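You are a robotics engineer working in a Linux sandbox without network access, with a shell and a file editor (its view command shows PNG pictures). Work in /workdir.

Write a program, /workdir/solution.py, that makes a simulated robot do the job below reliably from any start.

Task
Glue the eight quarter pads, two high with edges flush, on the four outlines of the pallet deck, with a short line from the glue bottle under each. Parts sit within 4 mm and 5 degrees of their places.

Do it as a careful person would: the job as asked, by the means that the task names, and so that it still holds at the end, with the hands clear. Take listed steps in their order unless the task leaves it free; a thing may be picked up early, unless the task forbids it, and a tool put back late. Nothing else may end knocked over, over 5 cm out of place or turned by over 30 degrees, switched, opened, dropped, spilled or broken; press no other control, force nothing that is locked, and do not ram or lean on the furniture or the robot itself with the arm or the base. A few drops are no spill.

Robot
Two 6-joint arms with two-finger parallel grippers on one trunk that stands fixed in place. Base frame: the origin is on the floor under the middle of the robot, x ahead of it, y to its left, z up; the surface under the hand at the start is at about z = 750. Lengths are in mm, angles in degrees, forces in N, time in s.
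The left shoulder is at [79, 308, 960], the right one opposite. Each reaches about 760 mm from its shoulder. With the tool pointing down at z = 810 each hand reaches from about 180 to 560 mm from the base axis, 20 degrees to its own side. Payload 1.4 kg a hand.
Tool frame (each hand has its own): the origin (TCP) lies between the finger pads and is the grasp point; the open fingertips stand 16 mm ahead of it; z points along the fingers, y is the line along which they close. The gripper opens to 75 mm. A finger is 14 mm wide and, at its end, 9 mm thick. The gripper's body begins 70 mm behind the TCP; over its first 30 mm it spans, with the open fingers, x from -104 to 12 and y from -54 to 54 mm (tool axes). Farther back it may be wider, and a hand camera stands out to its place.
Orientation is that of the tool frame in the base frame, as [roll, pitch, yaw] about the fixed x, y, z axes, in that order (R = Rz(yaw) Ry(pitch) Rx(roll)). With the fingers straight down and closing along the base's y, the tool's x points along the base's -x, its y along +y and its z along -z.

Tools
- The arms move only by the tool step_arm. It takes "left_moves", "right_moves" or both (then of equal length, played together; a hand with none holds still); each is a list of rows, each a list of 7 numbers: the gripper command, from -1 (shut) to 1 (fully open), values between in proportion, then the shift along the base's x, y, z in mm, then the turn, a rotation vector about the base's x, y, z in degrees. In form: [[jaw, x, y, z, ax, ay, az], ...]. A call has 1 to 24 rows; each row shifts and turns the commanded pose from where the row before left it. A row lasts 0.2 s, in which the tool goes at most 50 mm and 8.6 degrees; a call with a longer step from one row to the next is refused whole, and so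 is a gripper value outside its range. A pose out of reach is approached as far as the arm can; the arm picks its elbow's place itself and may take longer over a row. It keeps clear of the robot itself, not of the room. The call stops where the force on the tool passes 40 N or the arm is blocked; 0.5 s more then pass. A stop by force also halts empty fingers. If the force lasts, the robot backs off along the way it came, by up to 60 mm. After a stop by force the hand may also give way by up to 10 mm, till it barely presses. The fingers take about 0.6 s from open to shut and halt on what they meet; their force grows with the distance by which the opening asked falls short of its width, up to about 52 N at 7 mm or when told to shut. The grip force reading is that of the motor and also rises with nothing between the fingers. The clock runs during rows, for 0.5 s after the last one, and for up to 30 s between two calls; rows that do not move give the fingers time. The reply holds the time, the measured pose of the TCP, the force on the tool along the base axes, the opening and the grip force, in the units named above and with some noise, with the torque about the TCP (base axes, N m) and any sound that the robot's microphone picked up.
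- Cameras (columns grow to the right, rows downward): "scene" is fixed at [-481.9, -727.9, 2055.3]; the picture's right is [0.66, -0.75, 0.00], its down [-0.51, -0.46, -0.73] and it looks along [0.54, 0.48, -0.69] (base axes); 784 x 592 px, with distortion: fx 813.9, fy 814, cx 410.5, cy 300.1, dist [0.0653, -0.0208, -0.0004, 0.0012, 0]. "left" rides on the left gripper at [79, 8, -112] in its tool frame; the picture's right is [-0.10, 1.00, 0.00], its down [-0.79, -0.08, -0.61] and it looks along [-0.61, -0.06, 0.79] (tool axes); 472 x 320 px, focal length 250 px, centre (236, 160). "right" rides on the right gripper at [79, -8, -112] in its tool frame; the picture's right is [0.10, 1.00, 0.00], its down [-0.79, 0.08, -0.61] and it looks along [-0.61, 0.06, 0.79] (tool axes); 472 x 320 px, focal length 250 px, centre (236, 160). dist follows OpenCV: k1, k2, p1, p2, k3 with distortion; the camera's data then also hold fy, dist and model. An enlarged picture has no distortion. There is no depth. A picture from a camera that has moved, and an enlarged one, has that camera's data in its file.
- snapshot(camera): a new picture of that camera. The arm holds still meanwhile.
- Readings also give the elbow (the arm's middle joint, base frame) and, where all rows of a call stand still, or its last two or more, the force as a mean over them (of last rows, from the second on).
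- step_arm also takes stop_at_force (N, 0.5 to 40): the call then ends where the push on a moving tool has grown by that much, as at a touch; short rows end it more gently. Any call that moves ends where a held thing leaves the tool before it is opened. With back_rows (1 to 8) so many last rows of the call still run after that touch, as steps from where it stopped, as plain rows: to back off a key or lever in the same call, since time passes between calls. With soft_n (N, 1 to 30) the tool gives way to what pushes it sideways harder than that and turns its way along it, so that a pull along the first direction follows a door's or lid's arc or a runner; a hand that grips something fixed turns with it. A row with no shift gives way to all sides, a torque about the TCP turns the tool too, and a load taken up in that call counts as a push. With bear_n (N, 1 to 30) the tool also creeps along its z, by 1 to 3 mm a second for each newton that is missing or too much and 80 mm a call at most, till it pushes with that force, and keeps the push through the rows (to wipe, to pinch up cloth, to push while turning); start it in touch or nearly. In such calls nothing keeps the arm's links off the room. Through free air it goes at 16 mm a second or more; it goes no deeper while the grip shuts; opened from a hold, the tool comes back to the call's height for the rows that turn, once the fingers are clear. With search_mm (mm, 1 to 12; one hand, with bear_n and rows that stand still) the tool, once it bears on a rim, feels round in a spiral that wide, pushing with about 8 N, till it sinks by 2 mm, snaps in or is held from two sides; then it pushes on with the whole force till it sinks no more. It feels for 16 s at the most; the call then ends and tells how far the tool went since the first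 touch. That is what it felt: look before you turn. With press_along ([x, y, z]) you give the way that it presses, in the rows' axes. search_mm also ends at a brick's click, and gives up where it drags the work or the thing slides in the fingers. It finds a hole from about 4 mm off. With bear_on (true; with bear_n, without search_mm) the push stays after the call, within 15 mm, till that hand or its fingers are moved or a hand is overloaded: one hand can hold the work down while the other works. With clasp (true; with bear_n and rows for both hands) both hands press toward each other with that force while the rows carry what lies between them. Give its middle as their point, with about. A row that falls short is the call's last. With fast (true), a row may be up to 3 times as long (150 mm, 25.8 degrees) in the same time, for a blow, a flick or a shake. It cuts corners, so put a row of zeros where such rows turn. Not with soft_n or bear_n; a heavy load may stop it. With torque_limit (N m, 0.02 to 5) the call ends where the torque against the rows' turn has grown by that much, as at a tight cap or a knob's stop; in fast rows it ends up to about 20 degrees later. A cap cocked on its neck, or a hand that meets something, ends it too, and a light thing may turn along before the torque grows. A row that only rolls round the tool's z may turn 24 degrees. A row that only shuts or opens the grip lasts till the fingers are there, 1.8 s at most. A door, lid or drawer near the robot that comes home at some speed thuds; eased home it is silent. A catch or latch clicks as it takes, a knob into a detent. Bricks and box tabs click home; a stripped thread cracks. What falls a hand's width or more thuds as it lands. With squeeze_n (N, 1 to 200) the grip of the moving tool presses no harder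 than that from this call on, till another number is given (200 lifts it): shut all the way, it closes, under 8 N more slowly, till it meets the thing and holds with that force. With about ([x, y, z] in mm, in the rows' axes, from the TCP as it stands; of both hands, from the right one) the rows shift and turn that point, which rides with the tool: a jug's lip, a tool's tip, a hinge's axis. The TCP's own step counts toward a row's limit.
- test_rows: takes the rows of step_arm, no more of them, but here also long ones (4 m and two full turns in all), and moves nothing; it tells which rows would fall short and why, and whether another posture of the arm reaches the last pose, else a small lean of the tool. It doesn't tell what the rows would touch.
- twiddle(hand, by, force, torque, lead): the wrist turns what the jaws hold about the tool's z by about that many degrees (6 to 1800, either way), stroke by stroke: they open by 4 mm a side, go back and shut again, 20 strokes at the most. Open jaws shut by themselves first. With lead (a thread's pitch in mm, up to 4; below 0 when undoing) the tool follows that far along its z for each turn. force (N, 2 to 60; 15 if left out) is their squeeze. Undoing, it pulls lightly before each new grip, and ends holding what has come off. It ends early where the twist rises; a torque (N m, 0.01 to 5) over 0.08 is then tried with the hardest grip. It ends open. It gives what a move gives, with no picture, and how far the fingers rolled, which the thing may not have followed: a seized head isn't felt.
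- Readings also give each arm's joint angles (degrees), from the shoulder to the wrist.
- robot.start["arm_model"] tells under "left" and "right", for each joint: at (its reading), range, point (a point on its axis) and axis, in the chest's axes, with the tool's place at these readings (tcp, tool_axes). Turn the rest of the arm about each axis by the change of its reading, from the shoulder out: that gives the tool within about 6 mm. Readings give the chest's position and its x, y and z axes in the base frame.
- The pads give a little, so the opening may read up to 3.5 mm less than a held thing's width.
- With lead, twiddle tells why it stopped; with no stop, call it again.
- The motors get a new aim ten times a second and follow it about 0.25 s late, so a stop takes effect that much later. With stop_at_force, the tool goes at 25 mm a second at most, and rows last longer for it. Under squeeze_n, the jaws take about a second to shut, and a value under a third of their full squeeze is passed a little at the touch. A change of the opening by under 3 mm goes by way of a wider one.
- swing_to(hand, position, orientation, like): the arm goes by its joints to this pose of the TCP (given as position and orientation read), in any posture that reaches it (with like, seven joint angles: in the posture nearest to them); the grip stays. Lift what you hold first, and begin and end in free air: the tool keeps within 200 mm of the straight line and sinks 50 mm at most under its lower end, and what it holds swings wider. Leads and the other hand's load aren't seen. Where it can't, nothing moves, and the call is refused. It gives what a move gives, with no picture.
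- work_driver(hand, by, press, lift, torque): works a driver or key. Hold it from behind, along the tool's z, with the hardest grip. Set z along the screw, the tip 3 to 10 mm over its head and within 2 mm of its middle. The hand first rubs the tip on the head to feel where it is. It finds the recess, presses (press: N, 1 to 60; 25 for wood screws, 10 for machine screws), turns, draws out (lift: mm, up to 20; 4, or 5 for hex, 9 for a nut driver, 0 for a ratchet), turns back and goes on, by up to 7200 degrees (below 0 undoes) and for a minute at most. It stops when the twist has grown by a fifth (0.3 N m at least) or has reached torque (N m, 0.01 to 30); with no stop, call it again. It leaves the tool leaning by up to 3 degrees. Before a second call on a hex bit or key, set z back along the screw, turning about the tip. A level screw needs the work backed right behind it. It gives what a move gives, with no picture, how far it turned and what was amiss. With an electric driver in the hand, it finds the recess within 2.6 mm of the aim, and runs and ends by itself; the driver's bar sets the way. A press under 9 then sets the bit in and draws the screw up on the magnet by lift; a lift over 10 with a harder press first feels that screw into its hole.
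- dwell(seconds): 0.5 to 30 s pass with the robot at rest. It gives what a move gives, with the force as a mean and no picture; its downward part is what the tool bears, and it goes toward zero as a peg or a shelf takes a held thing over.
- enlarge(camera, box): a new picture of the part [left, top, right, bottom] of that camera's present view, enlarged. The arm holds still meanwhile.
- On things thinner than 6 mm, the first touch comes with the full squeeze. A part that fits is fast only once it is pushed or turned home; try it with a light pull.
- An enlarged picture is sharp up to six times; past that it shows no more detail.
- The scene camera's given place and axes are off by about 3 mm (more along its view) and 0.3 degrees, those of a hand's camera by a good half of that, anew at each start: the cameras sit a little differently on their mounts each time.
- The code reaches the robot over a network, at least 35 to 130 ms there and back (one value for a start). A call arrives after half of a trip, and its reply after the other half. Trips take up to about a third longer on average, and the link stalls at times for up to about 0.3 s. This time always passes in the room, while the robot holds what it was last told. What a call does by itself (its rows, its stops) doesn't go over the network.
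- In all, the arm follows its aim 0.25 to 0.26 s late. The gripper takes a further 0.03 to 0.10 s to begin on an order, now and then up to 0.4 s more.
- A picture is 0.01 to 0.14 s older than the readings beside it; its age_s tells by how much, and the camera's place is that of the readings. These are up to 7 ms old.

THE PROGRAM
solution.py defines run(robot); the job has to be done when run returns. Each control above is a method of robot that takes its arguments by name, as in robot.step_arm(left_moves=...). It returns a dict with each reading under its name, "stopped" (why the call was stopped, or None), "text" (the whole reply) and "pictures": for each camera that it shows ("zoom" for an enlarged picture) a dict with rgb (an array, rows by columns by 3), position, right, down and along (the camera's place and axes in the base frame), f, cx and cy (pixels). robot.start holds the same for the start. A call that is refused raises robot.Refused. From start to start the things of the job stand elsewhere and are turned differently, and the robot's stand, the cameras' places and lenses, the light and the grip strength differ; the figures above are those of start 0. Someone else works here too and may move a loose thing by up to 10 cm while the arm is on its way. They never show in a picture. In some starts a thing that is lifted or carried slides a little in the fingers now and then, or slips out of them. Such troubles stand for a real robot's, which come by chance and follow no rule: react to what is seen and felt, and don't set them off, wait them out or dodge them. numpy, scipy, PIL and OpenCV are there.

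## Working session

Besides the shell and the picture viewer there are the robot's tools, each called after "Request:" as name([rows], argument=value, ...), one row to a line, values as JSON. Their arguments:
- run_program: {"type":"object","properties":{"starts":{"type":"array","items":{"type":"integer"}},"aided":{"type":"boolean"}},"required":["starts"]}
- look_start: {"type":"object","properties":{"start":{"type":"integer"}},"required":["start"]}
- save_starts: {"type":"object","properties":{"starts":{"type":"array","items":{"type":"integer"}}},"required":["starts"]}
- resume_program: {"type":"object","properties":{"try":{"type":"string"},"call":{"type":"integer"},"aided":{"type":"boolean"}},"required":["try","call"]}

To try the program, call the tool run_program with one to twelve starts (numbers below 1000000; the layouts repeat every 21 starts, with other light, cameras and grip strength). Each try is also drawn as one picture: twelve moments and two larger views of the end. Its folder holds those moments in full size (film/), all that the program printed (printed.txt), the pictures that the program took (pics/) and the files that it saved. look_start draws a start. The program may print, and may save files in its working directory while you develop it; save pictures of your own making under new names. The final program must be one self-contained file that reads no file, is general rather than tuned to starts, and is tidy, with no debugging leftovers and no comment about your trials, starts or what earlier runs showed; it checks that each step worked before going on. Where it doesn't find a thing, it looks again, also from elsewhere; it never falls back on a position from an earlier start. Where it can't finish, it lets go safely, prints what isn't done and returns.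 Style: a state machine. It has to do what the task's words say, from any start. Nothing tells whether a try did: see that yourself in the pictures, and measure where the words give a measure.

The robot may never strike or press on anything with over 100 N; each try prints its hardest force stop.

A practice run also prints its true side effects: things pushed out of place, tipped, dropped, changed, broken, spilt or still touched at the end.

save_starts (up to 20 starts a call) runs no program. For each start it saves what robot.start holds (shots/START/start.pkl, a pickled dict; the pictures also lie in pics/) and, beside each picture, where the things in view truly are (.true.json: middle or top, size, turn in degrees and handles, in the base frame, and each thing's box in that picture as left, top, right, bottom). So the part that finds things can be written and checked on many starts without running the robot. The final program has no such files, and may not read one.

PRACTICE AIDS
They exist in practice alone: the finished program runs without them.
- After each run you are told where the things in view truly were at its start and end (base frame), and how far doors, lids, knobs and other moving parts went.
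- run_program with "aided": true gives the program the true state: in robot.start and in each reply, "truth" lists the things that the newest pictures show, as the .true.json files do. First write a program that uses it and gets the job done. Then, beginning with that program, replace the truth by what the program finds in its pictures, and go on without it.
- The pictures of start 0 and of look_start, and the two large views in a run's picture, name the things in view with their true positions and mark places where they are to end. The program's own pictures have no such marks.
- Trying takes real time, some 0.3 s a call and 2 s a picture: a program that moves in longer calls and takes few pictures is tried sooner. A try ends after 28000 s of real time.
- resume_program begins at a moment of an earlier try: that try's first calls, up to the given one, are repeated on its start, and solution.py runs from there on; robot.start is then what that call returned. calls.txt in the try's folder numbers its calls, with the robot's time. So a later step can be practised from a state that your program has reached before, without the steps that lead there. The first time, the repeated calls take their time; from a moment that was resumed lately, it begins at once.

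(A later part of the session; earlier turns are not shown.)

```bash
cd /workdir; cat src/40_plan.py
```

```text
# ------------------------------------------------------------------------------- the bench, plans

PICK_HOVER, LAY_HOVER, BOTTLE_HOVER, GLUE_HOVER = 55.0, 45.0, 75.0, 22.0
BOTTLE_STANDOFF = 60.0
CAREFUL = 24.0           # a cost up to which a pick is a sure thing
LINE = 60.0              # the length of a line of glue
HOOK_DEPTH = 14.0        # how far below its top a fingertip hooks a pad
LONGEST_HAUL = 58.0      # how far one end of the deck may be drawn out; its middle goes less than 5 cm
NEAR_EDGE = shift(0.0, -DECK[Y], -2 * DECK[Z])     # in the deck's frame
DRAG = 0.5               # the share of a pressing fingertip's way that a pad follows
LOOK_TILTS = (-15, 0, 15, 30)     # with the first, the camera looks almost straight down
ENDS = turn(Z, np.array([0.0, 180.0]))     # a pad can be taken from either end

# Doubts about the deck's pose: from anywhere, from over a spot, and from near where it was last seen.
LOST = (6.0, 6.0, 3.0, 1.0, 1.0, 2.0)
ROUGH = (2.0, 2.0, 1.2, 0.25, 0.25, 0.4)
LEVEL = (1.5, 1.5, 0.3, 0.08, 0.08, 0.2)
KNOWN = (0.5, 0.8, 0.12, 0.04, 0.04, 0.12)

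# Ways to hold a pad: the tool's poses in the pad's frame, a cost for each, and the opening to use.
Grips = namedtuple("Grips", "poses costs opening")


def laying_grips():
    """Square grips near the pad's middle, with which it can be laid exactly."""
    tilt, back = combinations((0, -10, -20, 10, 20, 28, 35), (0, -20, 12, 24))
    costs = 0.3 * np.abs(tilt) + 0.012 * tilt ** 2 + 0.015 * back ** 2 + 20 * (back < 0)
    return Grips(shift(-back, 0.0, 6.0) @ pointing(tilt), costs, 68.0)


def fetching_grips():
    """Grips that only bring a pad nearer. For more reach they may be slanted, askew or at its very end."""
    tilt, back, roll, yaw = combinations((-20, 0, 15, 28, 36, 42, 47, 51), (-20, 0, 12, 24, 34, 42), (0, -9, 9, -15, 15), (0, -16, 16))
    poses = turn(Z, yaw) @ turn(X, roll) @ pointing(tilt)
    lowest = apply(poses, np.vstack([finger(sign, 70.0)[:4] for sign in (-1, 1)]))[..., Z].min(1)
    z = 5 - PAD[Z] - lowest - np.abs(roll) / 4 + 0.8 * np.maximum(tilt - 42, 0) * (roll == 0)
    y = (8 * poses[:, X, Z] * poses[:, X, Y] + (2.5 - z) * poses[:, Z, Y]) / poses[:, Y, Y]
    poses = shift(-back, y, z) @ poses
    bite = PAD[X] - np.abs(apply(poses, [(0, -28, 9), (0, 28, 9)])[..., X]).max(1)
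    costs = 0.1 * np.abs(tilt) + 0.02 * np.maximum(tilt - 35, 0) ** 2 + 0.6 * np.abs(roll) + np.abs(yaw)
    keep = (bite > 10) & (roll * yaw >= 0) & ((yaw == 0) | (tilt > 20))
    return Grips(poses[keep], (costs + 40 * np.exp(-bite / 10))[keep], OPEN)


LAYING, FETCHING = laying_grips(), fetching_grips()


@dataclass(eq=False)
class Loose:
    """A pad on the bench."""
    pose: np.ndarray
    seen_from: float     # the distance at which its pose was measured
    hits: int = 1
    tried: tuple = ()    # the tool's poses in the attempts on it that failed

    def reluctance(self, tools):
        """A cost for doing again what has failed."""
        return 10.0 * len(self.tried) + 25 * likeness(tools, self.tried)


@dataclass(eq=False)
class Spot:
    """An outline and what stands on it; poses are in the deck's frame."""
    place: np.ndarray
    pads: list
    glued_at: float = -np.inf
    drawn_at: float = None
    strokes: int = 0
    white: float = 0.0   # the area of glue seen on it

    def add(self, pad):
        self.pads.append(pad)
        self.glued_at, self.strokes, self.white = -np.inf, 0, 0

    def surface(self, layer=None):
        return raised(self.place, 2 * PAD[Z] * (len(self.pads) if layer is None else layer))


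# A pad's move: `grip` is the tool in the pad's frame; it goes to `spot`, or else to `goal` on the bench.
Move = namedtuple("Move", "cost arm pad start grip goal spot")
Pull = namedtuple("Pull", "cost arm pad start end force way length")
Gluing = namedtuple("Gluing", "cost arm grip take strokes")      # strokes: spot, start, end
Haul = namedtuple("Haul", "cost arm spot grip goal")             # grip: the tool in the deck's frame


def overlap(pad, other):
    return distance(apply(pad, [(-24, 0, 0), (0, 0, 0), (24, 0, 0)]), [Solid(other, PAD)]).min() < 12


def nearer_end(pad, like):
    """A pad's pose, taken from the end that makes it most like another."""
    return pad @ ENDS[int(pad[:3, X] @ like[:3, X] < 0)]


def shelf_gap(deck, spot):
    """The room between the robot's shelf and the stack that is to stand on a spot."""
    return distance(apply(deck @ spot.surface(2), rim(PAD, 1.0)[0]), [SHELF]).min(-1)


def propped(deck, slope, rise=0.0):
    """The deck sloping up from its near edge, which is on the jig's floor or so far above it."""
    return levelled(deck @ NEAR_EDGE, DECK_TOP - 2 * DECK[Z] + rise) @ turn(X, slope) @ inv(NEAR_EDGE)


def ground(top):
    return block(np.eye(4), (-1000, 1500), (-1500, 1500), (0, top))


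def grip_efforts(arm, pads, grips, hover, solids):
    """The effort for each pad pose, end and grip, at the pad and above it."""
    tools = pads[..., None, None, :, :] @ ENDS[:, None] @ grips.poses
    cost = arm.effort(tools, grips.opening, solids)
    fine = np.isfinite(cost)
    cost[fine] = np.maximum(cost[fine], arm.effort(raised(tools[fine], hover), grips.opening, solids))
    return cost


def some(grips, which):
    return Grips(grips.poses[which], grips.costs[which], grips.opening)


def fingertip_strokes(pad, way, arm):
    """Tool poses from which the shut fingers can draw a pad along `way`, hooked behind one of its
    sides or else pressing on its top; for each, how far it can take the pad and how askew it acts."""
    lean, tilt, spin = combinations((0, -12, 12, -26, 26), (0, 20, 33, 42, 49, 55, 60, 65), (0, -70, 70, -88, 88, -105, 105))
    turned = turn(Z, heading(pad[:3, 3] - arm.chain.stand[:3, 3]) + lean) @ pointing(tilt) @ turn(Z, spin)
    sections = np.vstack([finger(sign, 0.0)[:12] for sign in (-1, 1)]).reshape(2, 3, 4, 3)
    points = apply(turned, np.linspace(sections[:, :-1], sections[:, 1:], 9).reshape(-1, 3))
    lowest, every = points[np.arange(len(points)), points[..., Z].argmin(1)], np.arange(len(points))
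    local = way @ pad[:3, :3]
    sides = [*[(x, y * PAD[Y], 0, y) for x in (-38, -18, 0, 18, 38) for y in (-1, 1)], (-PAD[X], 0, -1, 0), (PAD[X], 0, 1, 0)]
    for x, y, *normal in [*sides, *product((-34, -12, 12, 34), (-15, 0, 15), [0], [0])]:
        contact, outward = apply(pad, [(x, y, PAD[Z])])[0], pad[:3, :2] @ normal
        if outward @ way < -0.6:
            below = points[..., Z] < lowest[:, None, Z] + HOOK_DEPTH + 2
            places = contact + 5 * outward - points[every, np.where(below, points @ outward, np.inf).argmin(1)]
            places[:, Z] = contact[Z] - HOOK_DEPTH - lowest[:, Z]
            askew = 0.15 * abs(x * local[Y] - y * local[X]) + 25 * (1 + outward @ way)
            yield shift(*places.T) @ turned, np.inf, askew + 0.08 * tilt
        elif not outward.any():
            ahead = ((PAD[:2] - [x, y] * np.sign(local[:2])) / (np.abs(local[:2]) + 1e-6)).min()
            yield shift(*(contact - lowest).T) @ turned, (ahead - 20) / (1 / DRAG - 1), 12 + 0.08 * tilt


class Bench:
    """What is known of the things, and the plans that follow from it."""

    def __init__(self, deck, arms):
        self.deck, self.arms = deck, arms
        self.frame = levelled(deck, TABLE)
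        self.spots = [Spot(shift(x, y), []) for x, y in OUTLINES]
        self.loose = []
        self.bottle = None
        self.card_end = 55.0
        self.daring = CAREFUL     # the most that a pick may cost

    @property
    def bearer(self):
        """The arm that holds the bottle, if any."""
        return next((arm for arm in self.arms if arm.holding == "bottle"), None)

    # -- what stands in the way

    def surroundings(self):
        """The robot's shelf and what lines the work top: racks left, stock right, the card behind."""
        far = [x for x, y, _ in apply(inv(self.frame), [pad.pose[:3, 3] for pad in self.sure_pads()] or np.zeros((0, 3)))
               if x > -50 and y > 250]
        self.card_end = min([self.card_end, *[x - 90 for x in far]])
        return [SHELF,
                block(self.frame, (-1000, -435), (-130, 150), (0, 110)),
                block(self.frame, (-1000, -450), (105, 200), (0, 138)),
                block(self.frame, (485, 1200), (-60, 700), (0, 180)),
                block(self.frame @ shift(y=266.0) @ turn(X, -20.0), (-1000, self.card_end), (0, 200), (0, 290))]

    def jig(self):
        """The jig with the deck in it."""
        corners = np.vstack([apply(inv(self.frame) @ self.deck, rim(DECK, 300.0)[0]), (-160, -114, -3), (160, 114, 0)])
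        return block(self.frame, *np.array([corners.min(0), corners.max(0)]).T - [[0], [0], [2]])

    def stacks(self, layers=0, but=None):
        heights = [(spot, max(len(spot.pads), layers)) for spot in self.spots if spot is not but]
        return [Solid(self.deck @ raised(spot.place, n * PAD[Z]), PAD * [1, 1, n]) for spot, n in heights if n]

    def holder(self, with_bottle=True):
        if self.bottle is None:
            return []
        solids = [column(self.bottle, 30, TABLE, HOLDER_RIM), Solid(levelled(self.bottle, TABLE), np.array([0, 0, 8.0]), 46)]
        return solids + [column(self.bottle, BOTTLE_RADIUS, TABLE, HOLDER_FLOOR + BOTTLE_LENGTH)] * with_bottle

    def standing_bottle(self):
        return self.holder(not self.bearer)[2:]

    def solids(self, but=None, layers=0, with_bottle=True):
        return (self.surroundings() + self.holder(with_bottle) + self.stacks(layers, but)
                + [Solid(pad.pose, PAD) for pad in self.loose if pad is not but])

    def airways(self):
        """The solids for a journey, which keeps above the loose pads wherever they may lie."""
        top = HOLDER_FLOOR + BOTTLE_LENGTH if self.bottle is None else TABLE + 2 * PAD[Z] + 5
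        return self.surroundings() + self.holder(not self.bearer) + self.stacks() + [ground(top)]

    def supports(self):
        """What a falling pad can come to rest on."""
        return [ground(TABLE), block(self.frame, (-165, 165), (-120, 120), (0, 8)),
                block(self.deck, *np.c_[-DECK, DECK][:2], (-40, 0)), *self.solids()[len(self.surroundings()):]]

    # -- where the pads are

    def note(self, view, hidden=()):
        """Bring the loose pads up to date with a picture."""
        hidden = [*hidden, *[shape_of(solid) for solid in self.stacks() + self.standing_bottle()]]
        fresh = [pose for pose in find_pads(view, self.frame, self.deck, hidden) if self.on_top(pose, 0.0)]
        mask, cardboard = view.without(hidden), view.cardboard()
        for pad in list(self.loose):
            span = norm(pad.pose[:3, 3] - view.eye) ** 2 / (view.eye[Z] - TABLE)
            match = [k for k, pose in enumerate(fresh) if overlap(pose, pad.pose)]
            top = apply(pad.pose, np.c_[combinations((-38, 0, 38), (-16, 16)).T, [PAD[Z]] * 6])
            if match:
                pose = fresh.pop(match[0])
                pad.hits += 1
                if span < pad.seen_from or span < 500:
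                    pad.pose, pad.seen_from = pose, span
            elif span < 900 and view.shows(top, mask).all() and view.sample(cardboard, view.pixels(top)).mean() < 0:
                self.loose.remove(pad)
        self.loose += [Loose(pose, norm(pose[:3, 3] - view.eye) ** 2 / (view.eye[Z] - TABLE)) for pose in fresh]

    def sight(self, view, spot, deck, hidden=(), doubts=(ROUGH,)):
        """The deck near a guess, as a picture shows it round a spot; None if the picture is at odds with that.
        Of the doubts, a wider one has to fit clearly better."""
        fits = [self.track_deck(view, spot.place, deck, hidden, doubt) for doubt in doubts]
        fit = fits[np.argmax([fit.found * (1 - 0.03 * k) - 2 * k for k, fit in enumerate(fits)])]
        return fit.pose if fit.found >= 0.45 * fit.shown - 5 else None

    def find_deck_again(self, view, guesses, doubt):
        """Take the deck to be where it fits a picture best; returns whether it does fit."""
        fits, before = [], self.deck
        for self.deck in guesses:
            fits.append(self.track_deck(view, np.eye(4), self.deck, (), doubt))
        fit = max(fits, key=lambda fit: fit.found)
        fits = fit.found >= max(60, 0.55 * fit.shown)
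        self.deck = fit.pose if fits else before
        return fits

    def track_deck(self, view, place, deck, hidden, doubt):
        """Fit the deck by its edges, its outlines and the pads laid so far; `doubt` holds at a place on it."""
        def model(frame):
            groups = by_contrast(view, frame, flat_edges(view, frame, apply(local, points), normals, None, masks[0]))
            for other in self.spots:
                if other.pads:
                    edges = top_edges(view, frame, local @ other.pads[-1], masks[len(other.pads)])
                    groups += [by_contrast(view, frame, edges)[0], foot_edges(view, frame, local @ other.place, beside)]
                else:
                    groups.append(outline_edges(view, frame, local @ other.place, masks[0]))
            return groups

        local, (points, normals) = inv(place), rim(DECK, 5.0, 5.0)
        masks = [self.clear_above(view, layer, hidden) for layer in range(3)]
        laid = [shape_of(Solid(self.deck @ pad, PAD - 0.7)) for other in self.spots for pad in other.pads]
        beside = view.without(laid, masks[2], margin=0)
        fit = track(view, deck @ place, model, doubt, (8, 5, 3, 2, 2))
        return fit._replace(pose=fit.pose @ local)

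    def clear_above(self, view, layer, hidden=()):
        """The part of a picture in which nothing stands before so many layers of pads."""
        taller = [Solid(self.deck @ pad, PAD + 0.5) for spot in self.spots for pad in spot.pads[layer:]]
        return view.without([*hidden, *map(shape_of, taller + self.standing_bottle())])

    def on_top(self, poses, margin):
        local = (inv(self.frame) @ poses)[..., :2, 3]
        low, high = np.array(BENCH).T
        return ((local > low + margin) & (local < high - margin)).all(-1)

    def sure_pads(self):
        return [pad for pad in self.loose if pad.hits > 1 or pad.seen_from < 350]

    def openings(self):
        """The places still to be filled, as spot and layer, the lower layer first."""
        return [(spot, layer) for layer in (0, 1) for spot in self.spots if len(spot.pads) <= layer]

    # -- plans for the pads

    def lay_costs(self, spot, layer):
        """For each arm, end and laying grip."""
        pad = self.deck @ raised(spot.surface(layer), PAD[Z])
        solids = self.solids(but=spot) + [stack._replace(radius=8.0) for stack in self.stacks(layer + 1, spot)]
        costs = np.array([grip_efforts(arm, pad, LAYING, LAY_HOVER, solids) for arm in self.arms]) + LAYING.costs
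        return costs + (np.inf if shelf_gap(self.deck, spot) < 0 else 0)

    def pick_efforts(self, poses, but, layers, grips, bearer=None):
        """For each arm, pose of the pad, end and grip, while `bearer` holds the bottle out of the way."""
< truncated lines 292-297 >
...each arm, end and grip; inf where that is more than is dared."""
        costs = self.pick_efforts(pad.pose, pad, layers, grips, bearer) + extra
        costs += 25 * likeness(pad.pose @ ENDS[:, None] @ grips.poses, pad.tried)
        return np.where(costs < self.daring, costs + 10 * len(pad.tried), np.inf)

    def fetch_costs(self, pad, bearer=None):
        return self.pick_costs(pad, 0, FETCHING, FETCHING.costs, bearer)

    def matches(self):
        """The best moves that take pads straight to the places still to be filled: one list entry
        for each opening, None where no pad is handy."""
        openings, pads = self.openings(), self.sure_pads()
        picks = {layer: [self.pick_costs(pad, layer + 1, LAYING) for pad in pads] for layer in {layer for _, layer in openings}}
        table = []
        for spot, layer in openings:
            lay = self.lay_costs(spot, layer)
            table.append([])
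            for pad, pick in zip(pads, picks[layer]):
                total = pick.min(1) + lay.min(1)
                a, g = np.unravel_index(total.argmin(), total.shape)
                goal = raised(spot.surface(layer), PAD[Z]) @ ENDS[lay[a, :, g].argmin()]
                start = pad.pose @ ENDS[pick[a, :, g].argmin()]
                table[-1].append(Move(total[a, g], self.arms[a], pad, start, LAYING.poses[g], goal, spot))
        costs = [[min(move.cost, 2e4 / (1 + layer)) for move in row] for row, (_, layer) in zip(table, openings)]
        moves = [None] * len(openings)
        for row, col in zip(*linear_sum_assignment(np.reshape(costs, (len(openings), len(pads))))):
            if np.isfinite(table[row][col].cost):
                moves[row] = table[row][col]
        return moves

    def free_places(self, but=None):
        """Poses on the bench with room for a pad and for the fingers round it."""
        x, y, yaw = combinations(*[np.arange(low + 25, high, 25.0) for low, high in BENCH], (0, 45, 90, 135))
        places = self.frame @ flat(x, y, PAD[Z], yaw)
        edge = apply(places, rim(PAD, 25.0)[0] - [0, 0, 10])
        free = distance(edge, self.solids(but=but) + [self.jig()]).min(1) > 24
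        return places[free & (apply(inv(self.frame), edge)[..., Y].min(1) > BENCH[Y][0])]

    def prospects(self, places, pad, spot, layer):
        """For each place on the bench, the cost of getting a pad from there to the spot: straight
        or, if no arm that can lay it there can get at it now, by one more fetch."""
        lays = self.lay_costs(spot, layer).min(1)
        best = np.unique(np.argsort(lays)[:, :3 if self.daring == CAREFUL else 8])
        picks = self.pick_efforts(places, pad, layer + 1, some(LAYING, best)).min(2)
        costs = np.where(picks < 0.6 * self.daring, picks + lays[:, None, best], np.inf).min((0, 2))
        able = np.isfinite(lays.min(1))
        if self.daring > CAREFUL and self.fetch_costs(pad)[able].min() > 2 * CAREFUL:
            plain = some(FETCHING, FETCHING.costs < 12)
            picks = (self.pick_efforts(places, pad, 0, plain) + plain.costs)[able].min((0, 2, 3))
            costs = np.minimum(costs, np.where(picks < 1.5 * CAREFUL, picks + 70, np.inf))
        return costs

    def fetch(self, pad, spot, bearer):
        """The best move of a pad to a place on the bench from which it can go on to the spot."""
        picks = self.fetch_costs(pad, bearer)
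        if not np.isfinite(picks.min()):
            return None
        places = self.free_places(pad)
        onward = self.prospects(places, pad, spot, len(spot.pads))
        places, onward = places[np.isfinite(onward)], onward[np.isfinite(onward)]
        moves, solids = [], self.solids(but=pad) + [self.jig()]
        for arm, pick in zip(self.arms, picks):
            for g in np.argsort(pick.min(0))[:8]:
                if np.isfinite(pick[:, g].min()) and len(places):
                    total = grip_efforts(arm, places, some(FETCHING, [g]), PICK_HOVER, solids)[..., 0]
                    total += (3 * pick[:, g].min() + onward + 0.02 * apart(places, pad.pose))[:, None]
                    k, end = np.unravel_index(total.argmin(), total.shape)
                    start = pad.pose @ ENDS[pick[:, g].argmin()]
                    moves.append(Move(total[k, end], arm, pad, start, FETCHING.poses[g], places[k] @ ENDS[end], None))
        return cheapest(moves)

    def awkwardness(self, poses, pad, bearer):
        """How hard a pad would be to fetch in each of these poses."""
        costs = self.pick_efforts(poses, pad, 0, FETCHING, bearer) + FETCHING.costs
        return np.minimum(costs.min((0, 2, 3)), 100.0)

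    def pull(self, pad, bearer):
        """The best stroke that draws a pad along, on a straight way to where it is easier to fetch."""
        solids = self.solids(but=pad, with_bottle=not bearer) + [self.jig()]
        arms = [arm for arm in self.arms if arm is not bearer]
        ways, lengths = turn(Z, np.arange(0, 360, 20.0))[:, :3, X], np.array([0, 15, 30, 50, 70, 95, 125, 160.0])
        poses = shift(*np.moveaxis(lengths[:, None, None] * ways, -1, 0)) @ pad.pose
        gaps = distance(apply(poses, rim(PAD, 15.0)[0] - [0, 0, 10]), solids).min(-1)
        free = np.logical_and.accumulate((gaps >= np.minimum(12, gaps[0] - 1)) & self.on_top(poses, 25.0))
        free &= np.any([apart(poses, arm.chain.stand) < apart(pad.pose, arm.chain.stand) - 1 for arm in arms], 0)
        gains = np.zeros(free.shape)
        gains[free] = self.awkwardness(pad.pose[None], pad, bearer) - self.awkwardness(poses[free], pad, bearer)
        gains += 10 * len(pad.tried) * free - 0.1 * lengths[:, None]
        pulls = []
        for n in np.argsort(-gains.max(0)):
            if gains[:, n].max() > 5 and len({tuple(pull.way) for pull in pulls}) < 3:
                pulls += self.strokes(arms, pad, ways[n], lengths[gains[:, n].argmax()], gains[:, n].max(), solids)
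        return cheapest(pulls)

    @staticmethod
    def strokes(arms, pad, way, length, gain, solids):
        """The strokes that take a pad so far along a way, or a part of it."""
        pulls, solids = [], solids + [ground(TABLE - 4)]
        for arm in arms:
            for starts, most, askew in fingertip_strokes(pad.pose, way, arm):
                efforts = arm.effort(starts, 0.0, solids + [Solid(pad.pose, PAD - 9)])
                fine = np.flatnonzero(np.isfinite(efforts))
                starts, efforts, askew = starts[fine], efforts[fine], askew[fine]
                efforts = np.maximum(efforts, arm.effort(raised(starts, 30.0), 0.0, solids))
                for part in np.unique(np.minimum([18, 40, 65, 90], min(length, most))) if len(fine) and most > 8 else ():
                    ends = shift(*way * (part + 10 if np.isinf(most) else part / DRAG)) @ starts
                    efforts = np.maximum(efforts, arm.effort(ends, 0.0, solids))
                    cost = efforts + askew + pad.reluctance(starts) - gain - 15 * part / length
                    k = cost.argmin()
                    if np.isfinite(cost[k]):
                        pulls.append(Pull(cost[k], arm, pad, starts[k], ends[k], 2.0 * np.isfinite(most), way, part))
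        return pulls

    def next_task(self, wet):
        """What to do next, given the spots with wet glue: a Move, a Pull, a Gluing, a Haul or nothing."""
        for self.daring, layers in ((CAREFUL, 1), (np.inf, 1), (CAREFUL, 2), (np.inf, 2)):
            moves = dict(zip(self.openings(), self.matches()))
            next_up = {spot: move for (spot, layer), move in moves.items()
                       if layer == len(spot.pads) and (move or np.isfinite(self.lay_costs(spot, layer).min()))}
            ready = [next_up[spot] for spot in wet if next_up.get(spot)]
            due = {spot: move for spot, move in next_up.items() if len(spot.pads) < layers} or next_up
            lacking = [spot for spot in due if not due[spot]]
            promised = [move.pad for move in moves.values() if move]
            idle = [pad for pad in self.sure_pads() if pad not in promised and len(pad.tried) < 6]
            shielded = [pad for pad in idle if self.bottle is not None and apart(pad.pose, self.bottle) < 175]
            if self.bearer:
                task = self.preparation(lacking, shielded, self.bearer)
            elif ready:
                task = ready[0]
            else:
                task = self.preparation(lacking, idle)
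                task = self.clearing(lacking, shielded, task) or task or self.gluing([spot for spot in due if due[spot]])
            if task:
                return task
        return None if self.bearer else self.haul()

    def preparation(self, spots, pads, bearer=None):
        """A move or a pull that makes one of the pads handy for one of the spots."""
        for spot in spots:
            move = cheapest([self.fetch(pad, spot, bearer) for pad in pads])
            if move:
                return move
        return cheapest([self.pull(pad, bearer) for pad in pads if spots and np.isinf(self.fetch_costs(pad, bearer).min())])

    def clearing(self, spots, pads, otherwise):
        """A way to lift the bottle out, if that lets the other arm get at a pad which it could hardly move else."""
        if isinstance(otherwise, Move) or (otherwise and (otherwise.pad not in pads or otherwise.length > 25)):
            return None
        pads = [pad for pad in pads if self.fetch_costs(pad).min() > 50]
        tasks = [(self.preparation(spots, pads, arm), arm) for arm in self.arms]
        return cheapest(plan._replace(cost=plan.cost + 3 * task.cost * isinstance(task, Pull))
                        for task, arm in tasks if task for plan in self.bottle_plans([arm], []))

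    def putting_aside(self, arm, grip):
        """The best place on the bench for the pad that an arm holds."""
        places = self.free_places()
        cost = grip_efforts(arm, places, Grips(grip[None], None, OPEN), PICK_HOVER, self.solids() + [self.jig()])[..., 0]
        cost += 0.05 * apart(places, arm.pose)[:, None]
        k, end = np.unravel_index(cost.argmin(), cost.shape)
        return cheapest([Move(cost[k, end], arm, None, None, grip, places[k] @ ENDS[end], None)])

    def rescue(self, pad):
        """The best move of a pad that has fallen to that pose, to a free place on the bench."""
        moves, solids = [], self.solids(with_bottle=not self.bearer) + [self.jig(), ground(TABLE - 3)]
        for arm in [arm for arm in self.arms if arm is not self.bearer]:
            costs = grip_efforts(arm, pad, FETCHING, PICK_HOVER, solids) + FETCHING.costs
            end, g = np.unravel_index(costs.argmin(), costs.shape)
            move = self.putting_aside(arm, FETCHING.poses[g])
            moves.append(move and move._replace(cost=costs.min(), start=pad @ ENDS[end]))
        return cheapest(moves)

    # -- plans for the deck, where the robot's shelf hangs over an outline

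    def deck_at(self, length, end):
        """The deck with one end (-1 or 1) drawn so far away from the robot, and the other half as far."""
        way = flat(0.0, 0.75 * length, 0.0, end * np.degrees(length / (4 * DECK[X])))
        return propped(self.frame @ NEAR_EDGE @ way @ inv(NEAR_EDGE), PROPPED)

    def haul(self):
        """The best way to draw the deck clear of the shelf, with one of its far stacks for a handle."""
        covered = min((spot for spot, _ in self.openings()), key=lambda spot: shelf_gap(self.deck, spot))
        if shelf_gap(self.deck, covered) > 2:
            return None
        goals = [self.deck_at(length, np.sign(covered.place[X, 3])) for length in np.linspace(20, LONGEST_HAUL, 9)]
        goal, hauls = next((goal for goal in goals if shelf_gap(goal, covered) > 18), goals[-1]), []
        for arm, spot in product(self.arms, [spot for spot in self.spots if spot.pads and spot.place[Y, 3] > 0]):
            pads = np.array([self.deck, goal]) @ spot.pads[-1]
            grips = spot.pads[-1] @ ENDS[:, None] @ LAYING.poses
            cost = grip_efforts(arm, pads, LAYING, PICK_HOVER, self.solids(but=spot)).max(0)
            cost += LAYING.costs + 0.5 * np.abs(grips[..., X, 3])
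            hauls.append(Haul(cost.min(), arm, spot, grips.reshape(-1, 4, 4)[cost.argmin()], goal))
        return cheapest(hauls)

    # -- plans for the glue

    def gluing(self, spots):
        """The best way to take the bottle and draw a line on as many of these spots as one grip allows."""
        if self.bottle is None:
            return None
        return cheapest(plan for plan in self.bottle_plans(self.arms, spots) if plan.strokes)

    def bottle_plans(self, arms, spots):
        headings = turn(Z, np.arange(0, 360, 10.0))
        solids = self.solids(with_bottle=False)
        for arm, tilt in product(arms, (30, 40, 50, 60)):
            grip = shift(z=BOTTLE_GRIP) @ pointing(tilt)

            def best_heading(tips, standoffs=0.0):
                tools = tips[:, None] @ headings @ grip @ shift(z=standoffs)
                twisted = np.abs(arm.chain.inverse(tools[0])[:, 4:] - [90, 0]) @ [0.3, 0.1]
                cost = arm.effort(tools, OPEN, solids).max(0) + twisted
                return cost.min(), headings[cost.argmin()]

            tip = shift(*self.bottle[:3, 3])
            cost, facing = best_heading(raised(tip, np.array([0, BOTTLE_HOVER, 0])), [[0], [0], [-BOTTLE_STANDOFF]])
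            strokes = []
            for spot in spots:
                lane = (0, 10, -10)[spot.strokes % 3]
                ends = self.deck @ spot.surface() @ shift(np.array([-LINE, LINE]) / 2, lane)
                ends = shift(*ends[np.argsort(-apart(ends, arm.chain.stand)), :3, 3].T)
                pressed = raised(np.linspace(*ends, 7), -8.0)
                effort, way = best_heading(np.concatenate([ends, raised(ends, GLUE_HOVER), pressed]))
                cost += min(effort, 1000)
                if np.isfinite(effort):
                    strokes.append((spot, *(ends @ way)))
            yield Gluing(cost + 0.5 * abs(tilt - 42), arm, grip, tip @ facing, strokes)

    # -- places to look from

    def viewpoints(self, arm, target, spans, tilts=LOOK_TILTS):
        """Tool poses that put a point in the free part of the picture, their joint angles and effort."""
        bearing, tilt, span = combinations(np.arange(0, 360, 15), tilts, spans)
        poses = flat(*target[:3, 3], bearing) @ pointing(tilt) @ shift(0.42 * span - 79, 0.0, 112 - 0.91 * span)
        cost = arm.effort(raised(poses, -15.0), OPEN, self.airways()) + arm.effort(poses, OPEN, self.airways())
        sight = np.linspace(target[:3, 3] + [0, 0, 35], apply(poses, [(79, 0, -112)])[:, 0], 12)
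        keep = (cost < 40) & (distance(sight, [SHELF] + self.standing_bottle()).min(0) > 10)
        return poses[keep], arm.chain.inverse(poses[keep]), (cost + 0.1 * span + 0.3 * np.abs(tilt))[keep]


def cheapest(plans):
    return min((plan for plan in plans if plan and np.isfinite(plan.cost)), key=lambda plan: plan.cost, default=None)
```

```bash
cd /workdir; cat dev/x_dropper.py dev/x_droprun.py dev/x_run.py; ls runs | tail -5; ls runs/*050* | head -20
```

```text
# test harness: open the fingers at a chosen moment of a carry
_DROP=dict(thing=None,at=0,clock=0,n=0)
_send=Arm.send
def _dsend(s,steps,**o):
    d=_DROP
    if s.holding and s.holding==d['thing'] and norm(steps[:,:3],axis=1).sum()>8 and (s.pose@s.in_hand)[2,3]+np.cumsum(steps[:,2]).max()>(800 if s.holding=='bottle' else 785):
        if d['clock']+len(steps)>d['at']:
            k=int(d['at']-d['clock']);d['thing']=None;d['n']+=1
            rows=np.vstack([steps,np.zeros((2,6))])[:k+2];rows=np.round(rows/ROW_GRAIN)*ROW_GRAIN
            if k>22: _send(s,rows[:k-22],**o);rows=rows[k-22:];k=22
            jaws=[-1.0]*k+[2*(s.opening+12)/OPEN-1]*2
            s.reply=s.robot.step_arm(**{f'{s.hand}_moves':[[j,*r] for j,r in zip(jaws,rows.tolist())]})
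            for r in rows: s.move_aim(r)
            _say('  DROPPED',s.holding,untwist(s.pose@s.in_hand)[:3].round())
            _send(s,np.zeros((2,6)))
            raise Trouble('dropped by the harness')
        d['clock']+=len(steps)
    _send(s,steps,**o)
Arm.send=_dsend

def main(J):
    rng=np.random.default_rng(int(abs(_RB.start['left_force'][0]*1000)+abs(_RB.start['right_position'][0]*10)))
    th=Arm.take_hold
    def hold(s,thing,*a):
        th(s,thing,*a);_DROP.update(thing='pad' if thing=='pad' and J.state.__name__=='pick' and rng.random()<0.4 else None,at=rng.uniform(6,26),clock=0)
    Arm.take_hold=hold
    J.run()
import sys as _sys, time as _time, io as _io
_STATES="find_deck calibrate survey plan pull pick gauge_pad set_down bring_pad lower_pad fix_pad check_pad haul_deck locate_deck take_bottle draw_lines return_bottle inspect_glue recover seek_pad take_up_pad seek_bottle take_up_bottle".split()
_TR=[];_ST={};_OFF=[0]
def _trace(cls,name,show):
    f=getattr(cls,name)
    def g(*a,**k):
        r=f(*a,**k);show(r,*a,**k);return r
    g.__name__=name;setattr(cls,name,g)
def _say(*a): _TR.append(f'{_J.now:6.1f} #{len(_RB.log)-1} '+' '.join(str(x) for x in a))
class _P(_pickle.Pickler):
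    def persistent_id(s,o):
        if o is _RB: return 'robot'
        if isinstance(o,type) and globals().get(o.__name__) is o: return o.__name__
        if isinstance(o,dict) and 'pictures' in o and 'text' in o: return None
class _U(_pickle.Unpickler):
    def persistent_load(s,n): return _RB if n=='robot' else globals()[n]
def _dump(job):
    keep=[a.reply for a in job.arms]
    for a in job.arms: a.reply={k:v for k,v in a.reply.items() if k!='pictures'}
    st=job.state;job.state=None;b=_io.BytesIO();_P(b).dump(job);job.state=st
    for a,r in zip(job.arms,keep): a.reply=r
    return b.getvalue()
def _gn(g):
    y,r,t=Rotation.from_matrix((g@inv(pointing(0)))[:3,:3]).as_euler('ZXY',degrees=True);return f't{-t:.0f} b{-g[0,3]:.0f} r{r:.0f} y{y:.0f}'
def _wrap(name):
    f=getattr(Job,name)
    def g(s):
        t=s.task
        _ST[len(_RB.log)-1]=(name,_dump(s))
        if name!='plan': _say('==',name,s.arm.hand if not t else t.arm.hand, *( [t.start[:2,3].round(),_gn(t.grip),'->',(s.bench.spots.index(t.spot) if t.spot else t.goal[:2,3].round()),round(t.cost)] if name=='pick' else [t.pad.pose[:2,3].round(),t.force,(t.end-t.start)[:3,3].round(),t.length,round(t.cost)] if name=='pull' else []))
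        n=len(t.spot.pads) if name=='fix_pad' else 0
        try: r=f(s)
        except Trouble as e: _say('!! trouble',e);raise
        if name=='survey': _say('pads',[(*p.pose[:2,3].round().astype(int).tolist(),p.hits) for p in s.bench.loose],'bottle',s.bench.bottle is not None and s.bench.bottle[:2,3])
        if name=='calibrate': _say('deck',untwist(s.bench.deck),len(s.sightings))
        if name=='pull': _say('pulled',untwist(t.pad.pose).round(),t.pad in s.bench.loose)
        if name=='fix_pad' and len(t.spot.pads)>n: _say('laid',s.bench.spots.index(t.spot),untwist(inv(t.spot.place)@nearer_end(t.spot.pads[-1],t.spot.place)))
        return r
    g.__name__=name;setattr(Job,name,g)
for _n in [n for n in _STATES if hasattr(Job,n)]: _wrap(_n)
def _hand(r,v,g,*a):
    A=_J.arm;t=_J.task if A.holding=='pad' else _J.gluing
    _say('  hand',r and untwist(inv(v.tool)@r.pose@t.grip),round(A.opening,1),(_LF[0].found,_LF[0].shown))
def _tracef(name,show):
    f=globals()[name]
    def g(*a,**k):
        r=f(*a,**k);show(r,*a);return r
    globals()[name]=g
_tracef('fit_held_pad',_hand);_tracef('fit_held_bottle',_hand)
_trace(Arm,'take_back',lambda r,s,a,b:_say('  short',a,b,re.search(r'\((row.*?);',s.reply['text'])[1]))
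def _sight(r,b,view,spot,*a,**k):
    e=''
    if r is not None and _J.arm.holding=='pad': e=untwist(inv(r@_J.task.goal)@view.tool@_J.arm.in_hand)
    _say('  sight',None if r is None else untwist(inv(b.deck@spot.place)@r@spot.place).round(1),_LF[0].found,_LF[0].shown,'err',e)
_LF=[None]
_trace(Bench,'find_deck_again',lambda r,b,*a:_say('  deck',r,untwist(inv(b.frame)@b.deck),_LF[0].found,_LF[0].shown))
_trace(Bench,'sight',_sight)
_tk=track
def track(*a,**k):
    _LF[0]=_tk(*a,**k);return _LF[0]
_fp=fit_pad
def fit_pad(v,g,*a,**k):
    r=_fp(v,g,*a,**k)
    if a and a[0][0] in (8,2): _say('  close',r and untwist(inv(g)@r.pose),_LF[0].found,_LF[0].shown)
    return r
_go=glue_on
def glue_on(*a):
    r=_go(*a);_say('  glue',(r>1).sum(),r.sum());return r
_hs=follow_slide
def follow_slide(v,p):
    r=_hs(v,p)
    if r is not p: _say('  SLID',untwist(inv(p)@r))
    return r
_lk=Arm.look
_VS={}
def _look(s):
    v=_lk(s);_VS[len(_RB.log)-1]=dict(hand=s.hand,camera=v.camera,tool=v.tool,in_hand=_J.arm.in_hand,holding=_J.arm.holding,opening=s.opening,deck=_J.bench and _J.bench.deck,pads=_J.bench and [list(x.pads) for x in _J.bench.spots],bottle=_J.bench and _J.bench.bottle);return v
Arm.look=_look
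def run(robot):
    global _J,_RB
    _RB=Logged(robot)
    if '_RESUME' in globals():
        import base64,zlib
        n,name,blob=_RESUME;_RB.log+=[('skip',{},{})]*n
        _J=_U(_io.BytesIO(zlib.decompress(base64.b64decode(blob)))).load()
        _J.state=getattr(_J,name)
        for o,d in [(_J,dict(landing=None,hauls=0,fallen=[]))]+[(a,dict(adrift=True)) for a in _J.arms]:
            for k,v in d.items(): o.__dict__.setdefault(k,v)
    else: _J=Job(_RB)
    try: (globals().get('main') or Job.run)(_J)
    finally:
        _RB.save();open('trace.txt','w').write('\n'.join(_TR)+'\n');_pickle.dump(_VS,open('views.pkl','wb'));_pickle.dump(_ST,open('states.pkl','wb'));print('cpu',round(_time.process_time()),'time',round(_J.now))
_sr=search;_SR=[]
def search(*a):
    r=_sr(*a);_SR.append(r);return r
_ffp=find_fallen_pad
def find_fallen_pad(*a):
    _SR.clear();r=_ffp(*a);_say('  fallen',r is not None and untwist(inv(_J.bench.deck)@r).round(),np.round([x[1] for x in _SR],2));return r
_se=Arm.settle
def _settle(s,goal,within):
    try: _se(s,goal,within)
    finally:
        if apart(s.pose,goal)>4: _say('  settle miss',step_between(s.pose,goal)[:3].round(1))
Arm.settle=_settle
_fo=Arm.follow
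def _follow(s,path,*a,**k):
    lead=s.lead;ad=s.adrift;_fo(s,path,*a,**k)
    if k.get('free') and not ad and np.abs(path[-1]-s.q+lead).max()>2: _say('  RESYNC',(path[-1]-s.q).round(1),lead.round(1))
Arm.follow=_follow
050_start2
050_start21
050_start25
050_start5
050_start6
runs/050_start1:
calls.txt
film
film.png
log.pkl
log0200.pkl
log0400.pkl
log0600.pkl
pics
printed.txt
solution.py
states.pkl
trace.txt
views.pkl

runs/050_start2:
calls.txt
film
film.png
log.pkl
```

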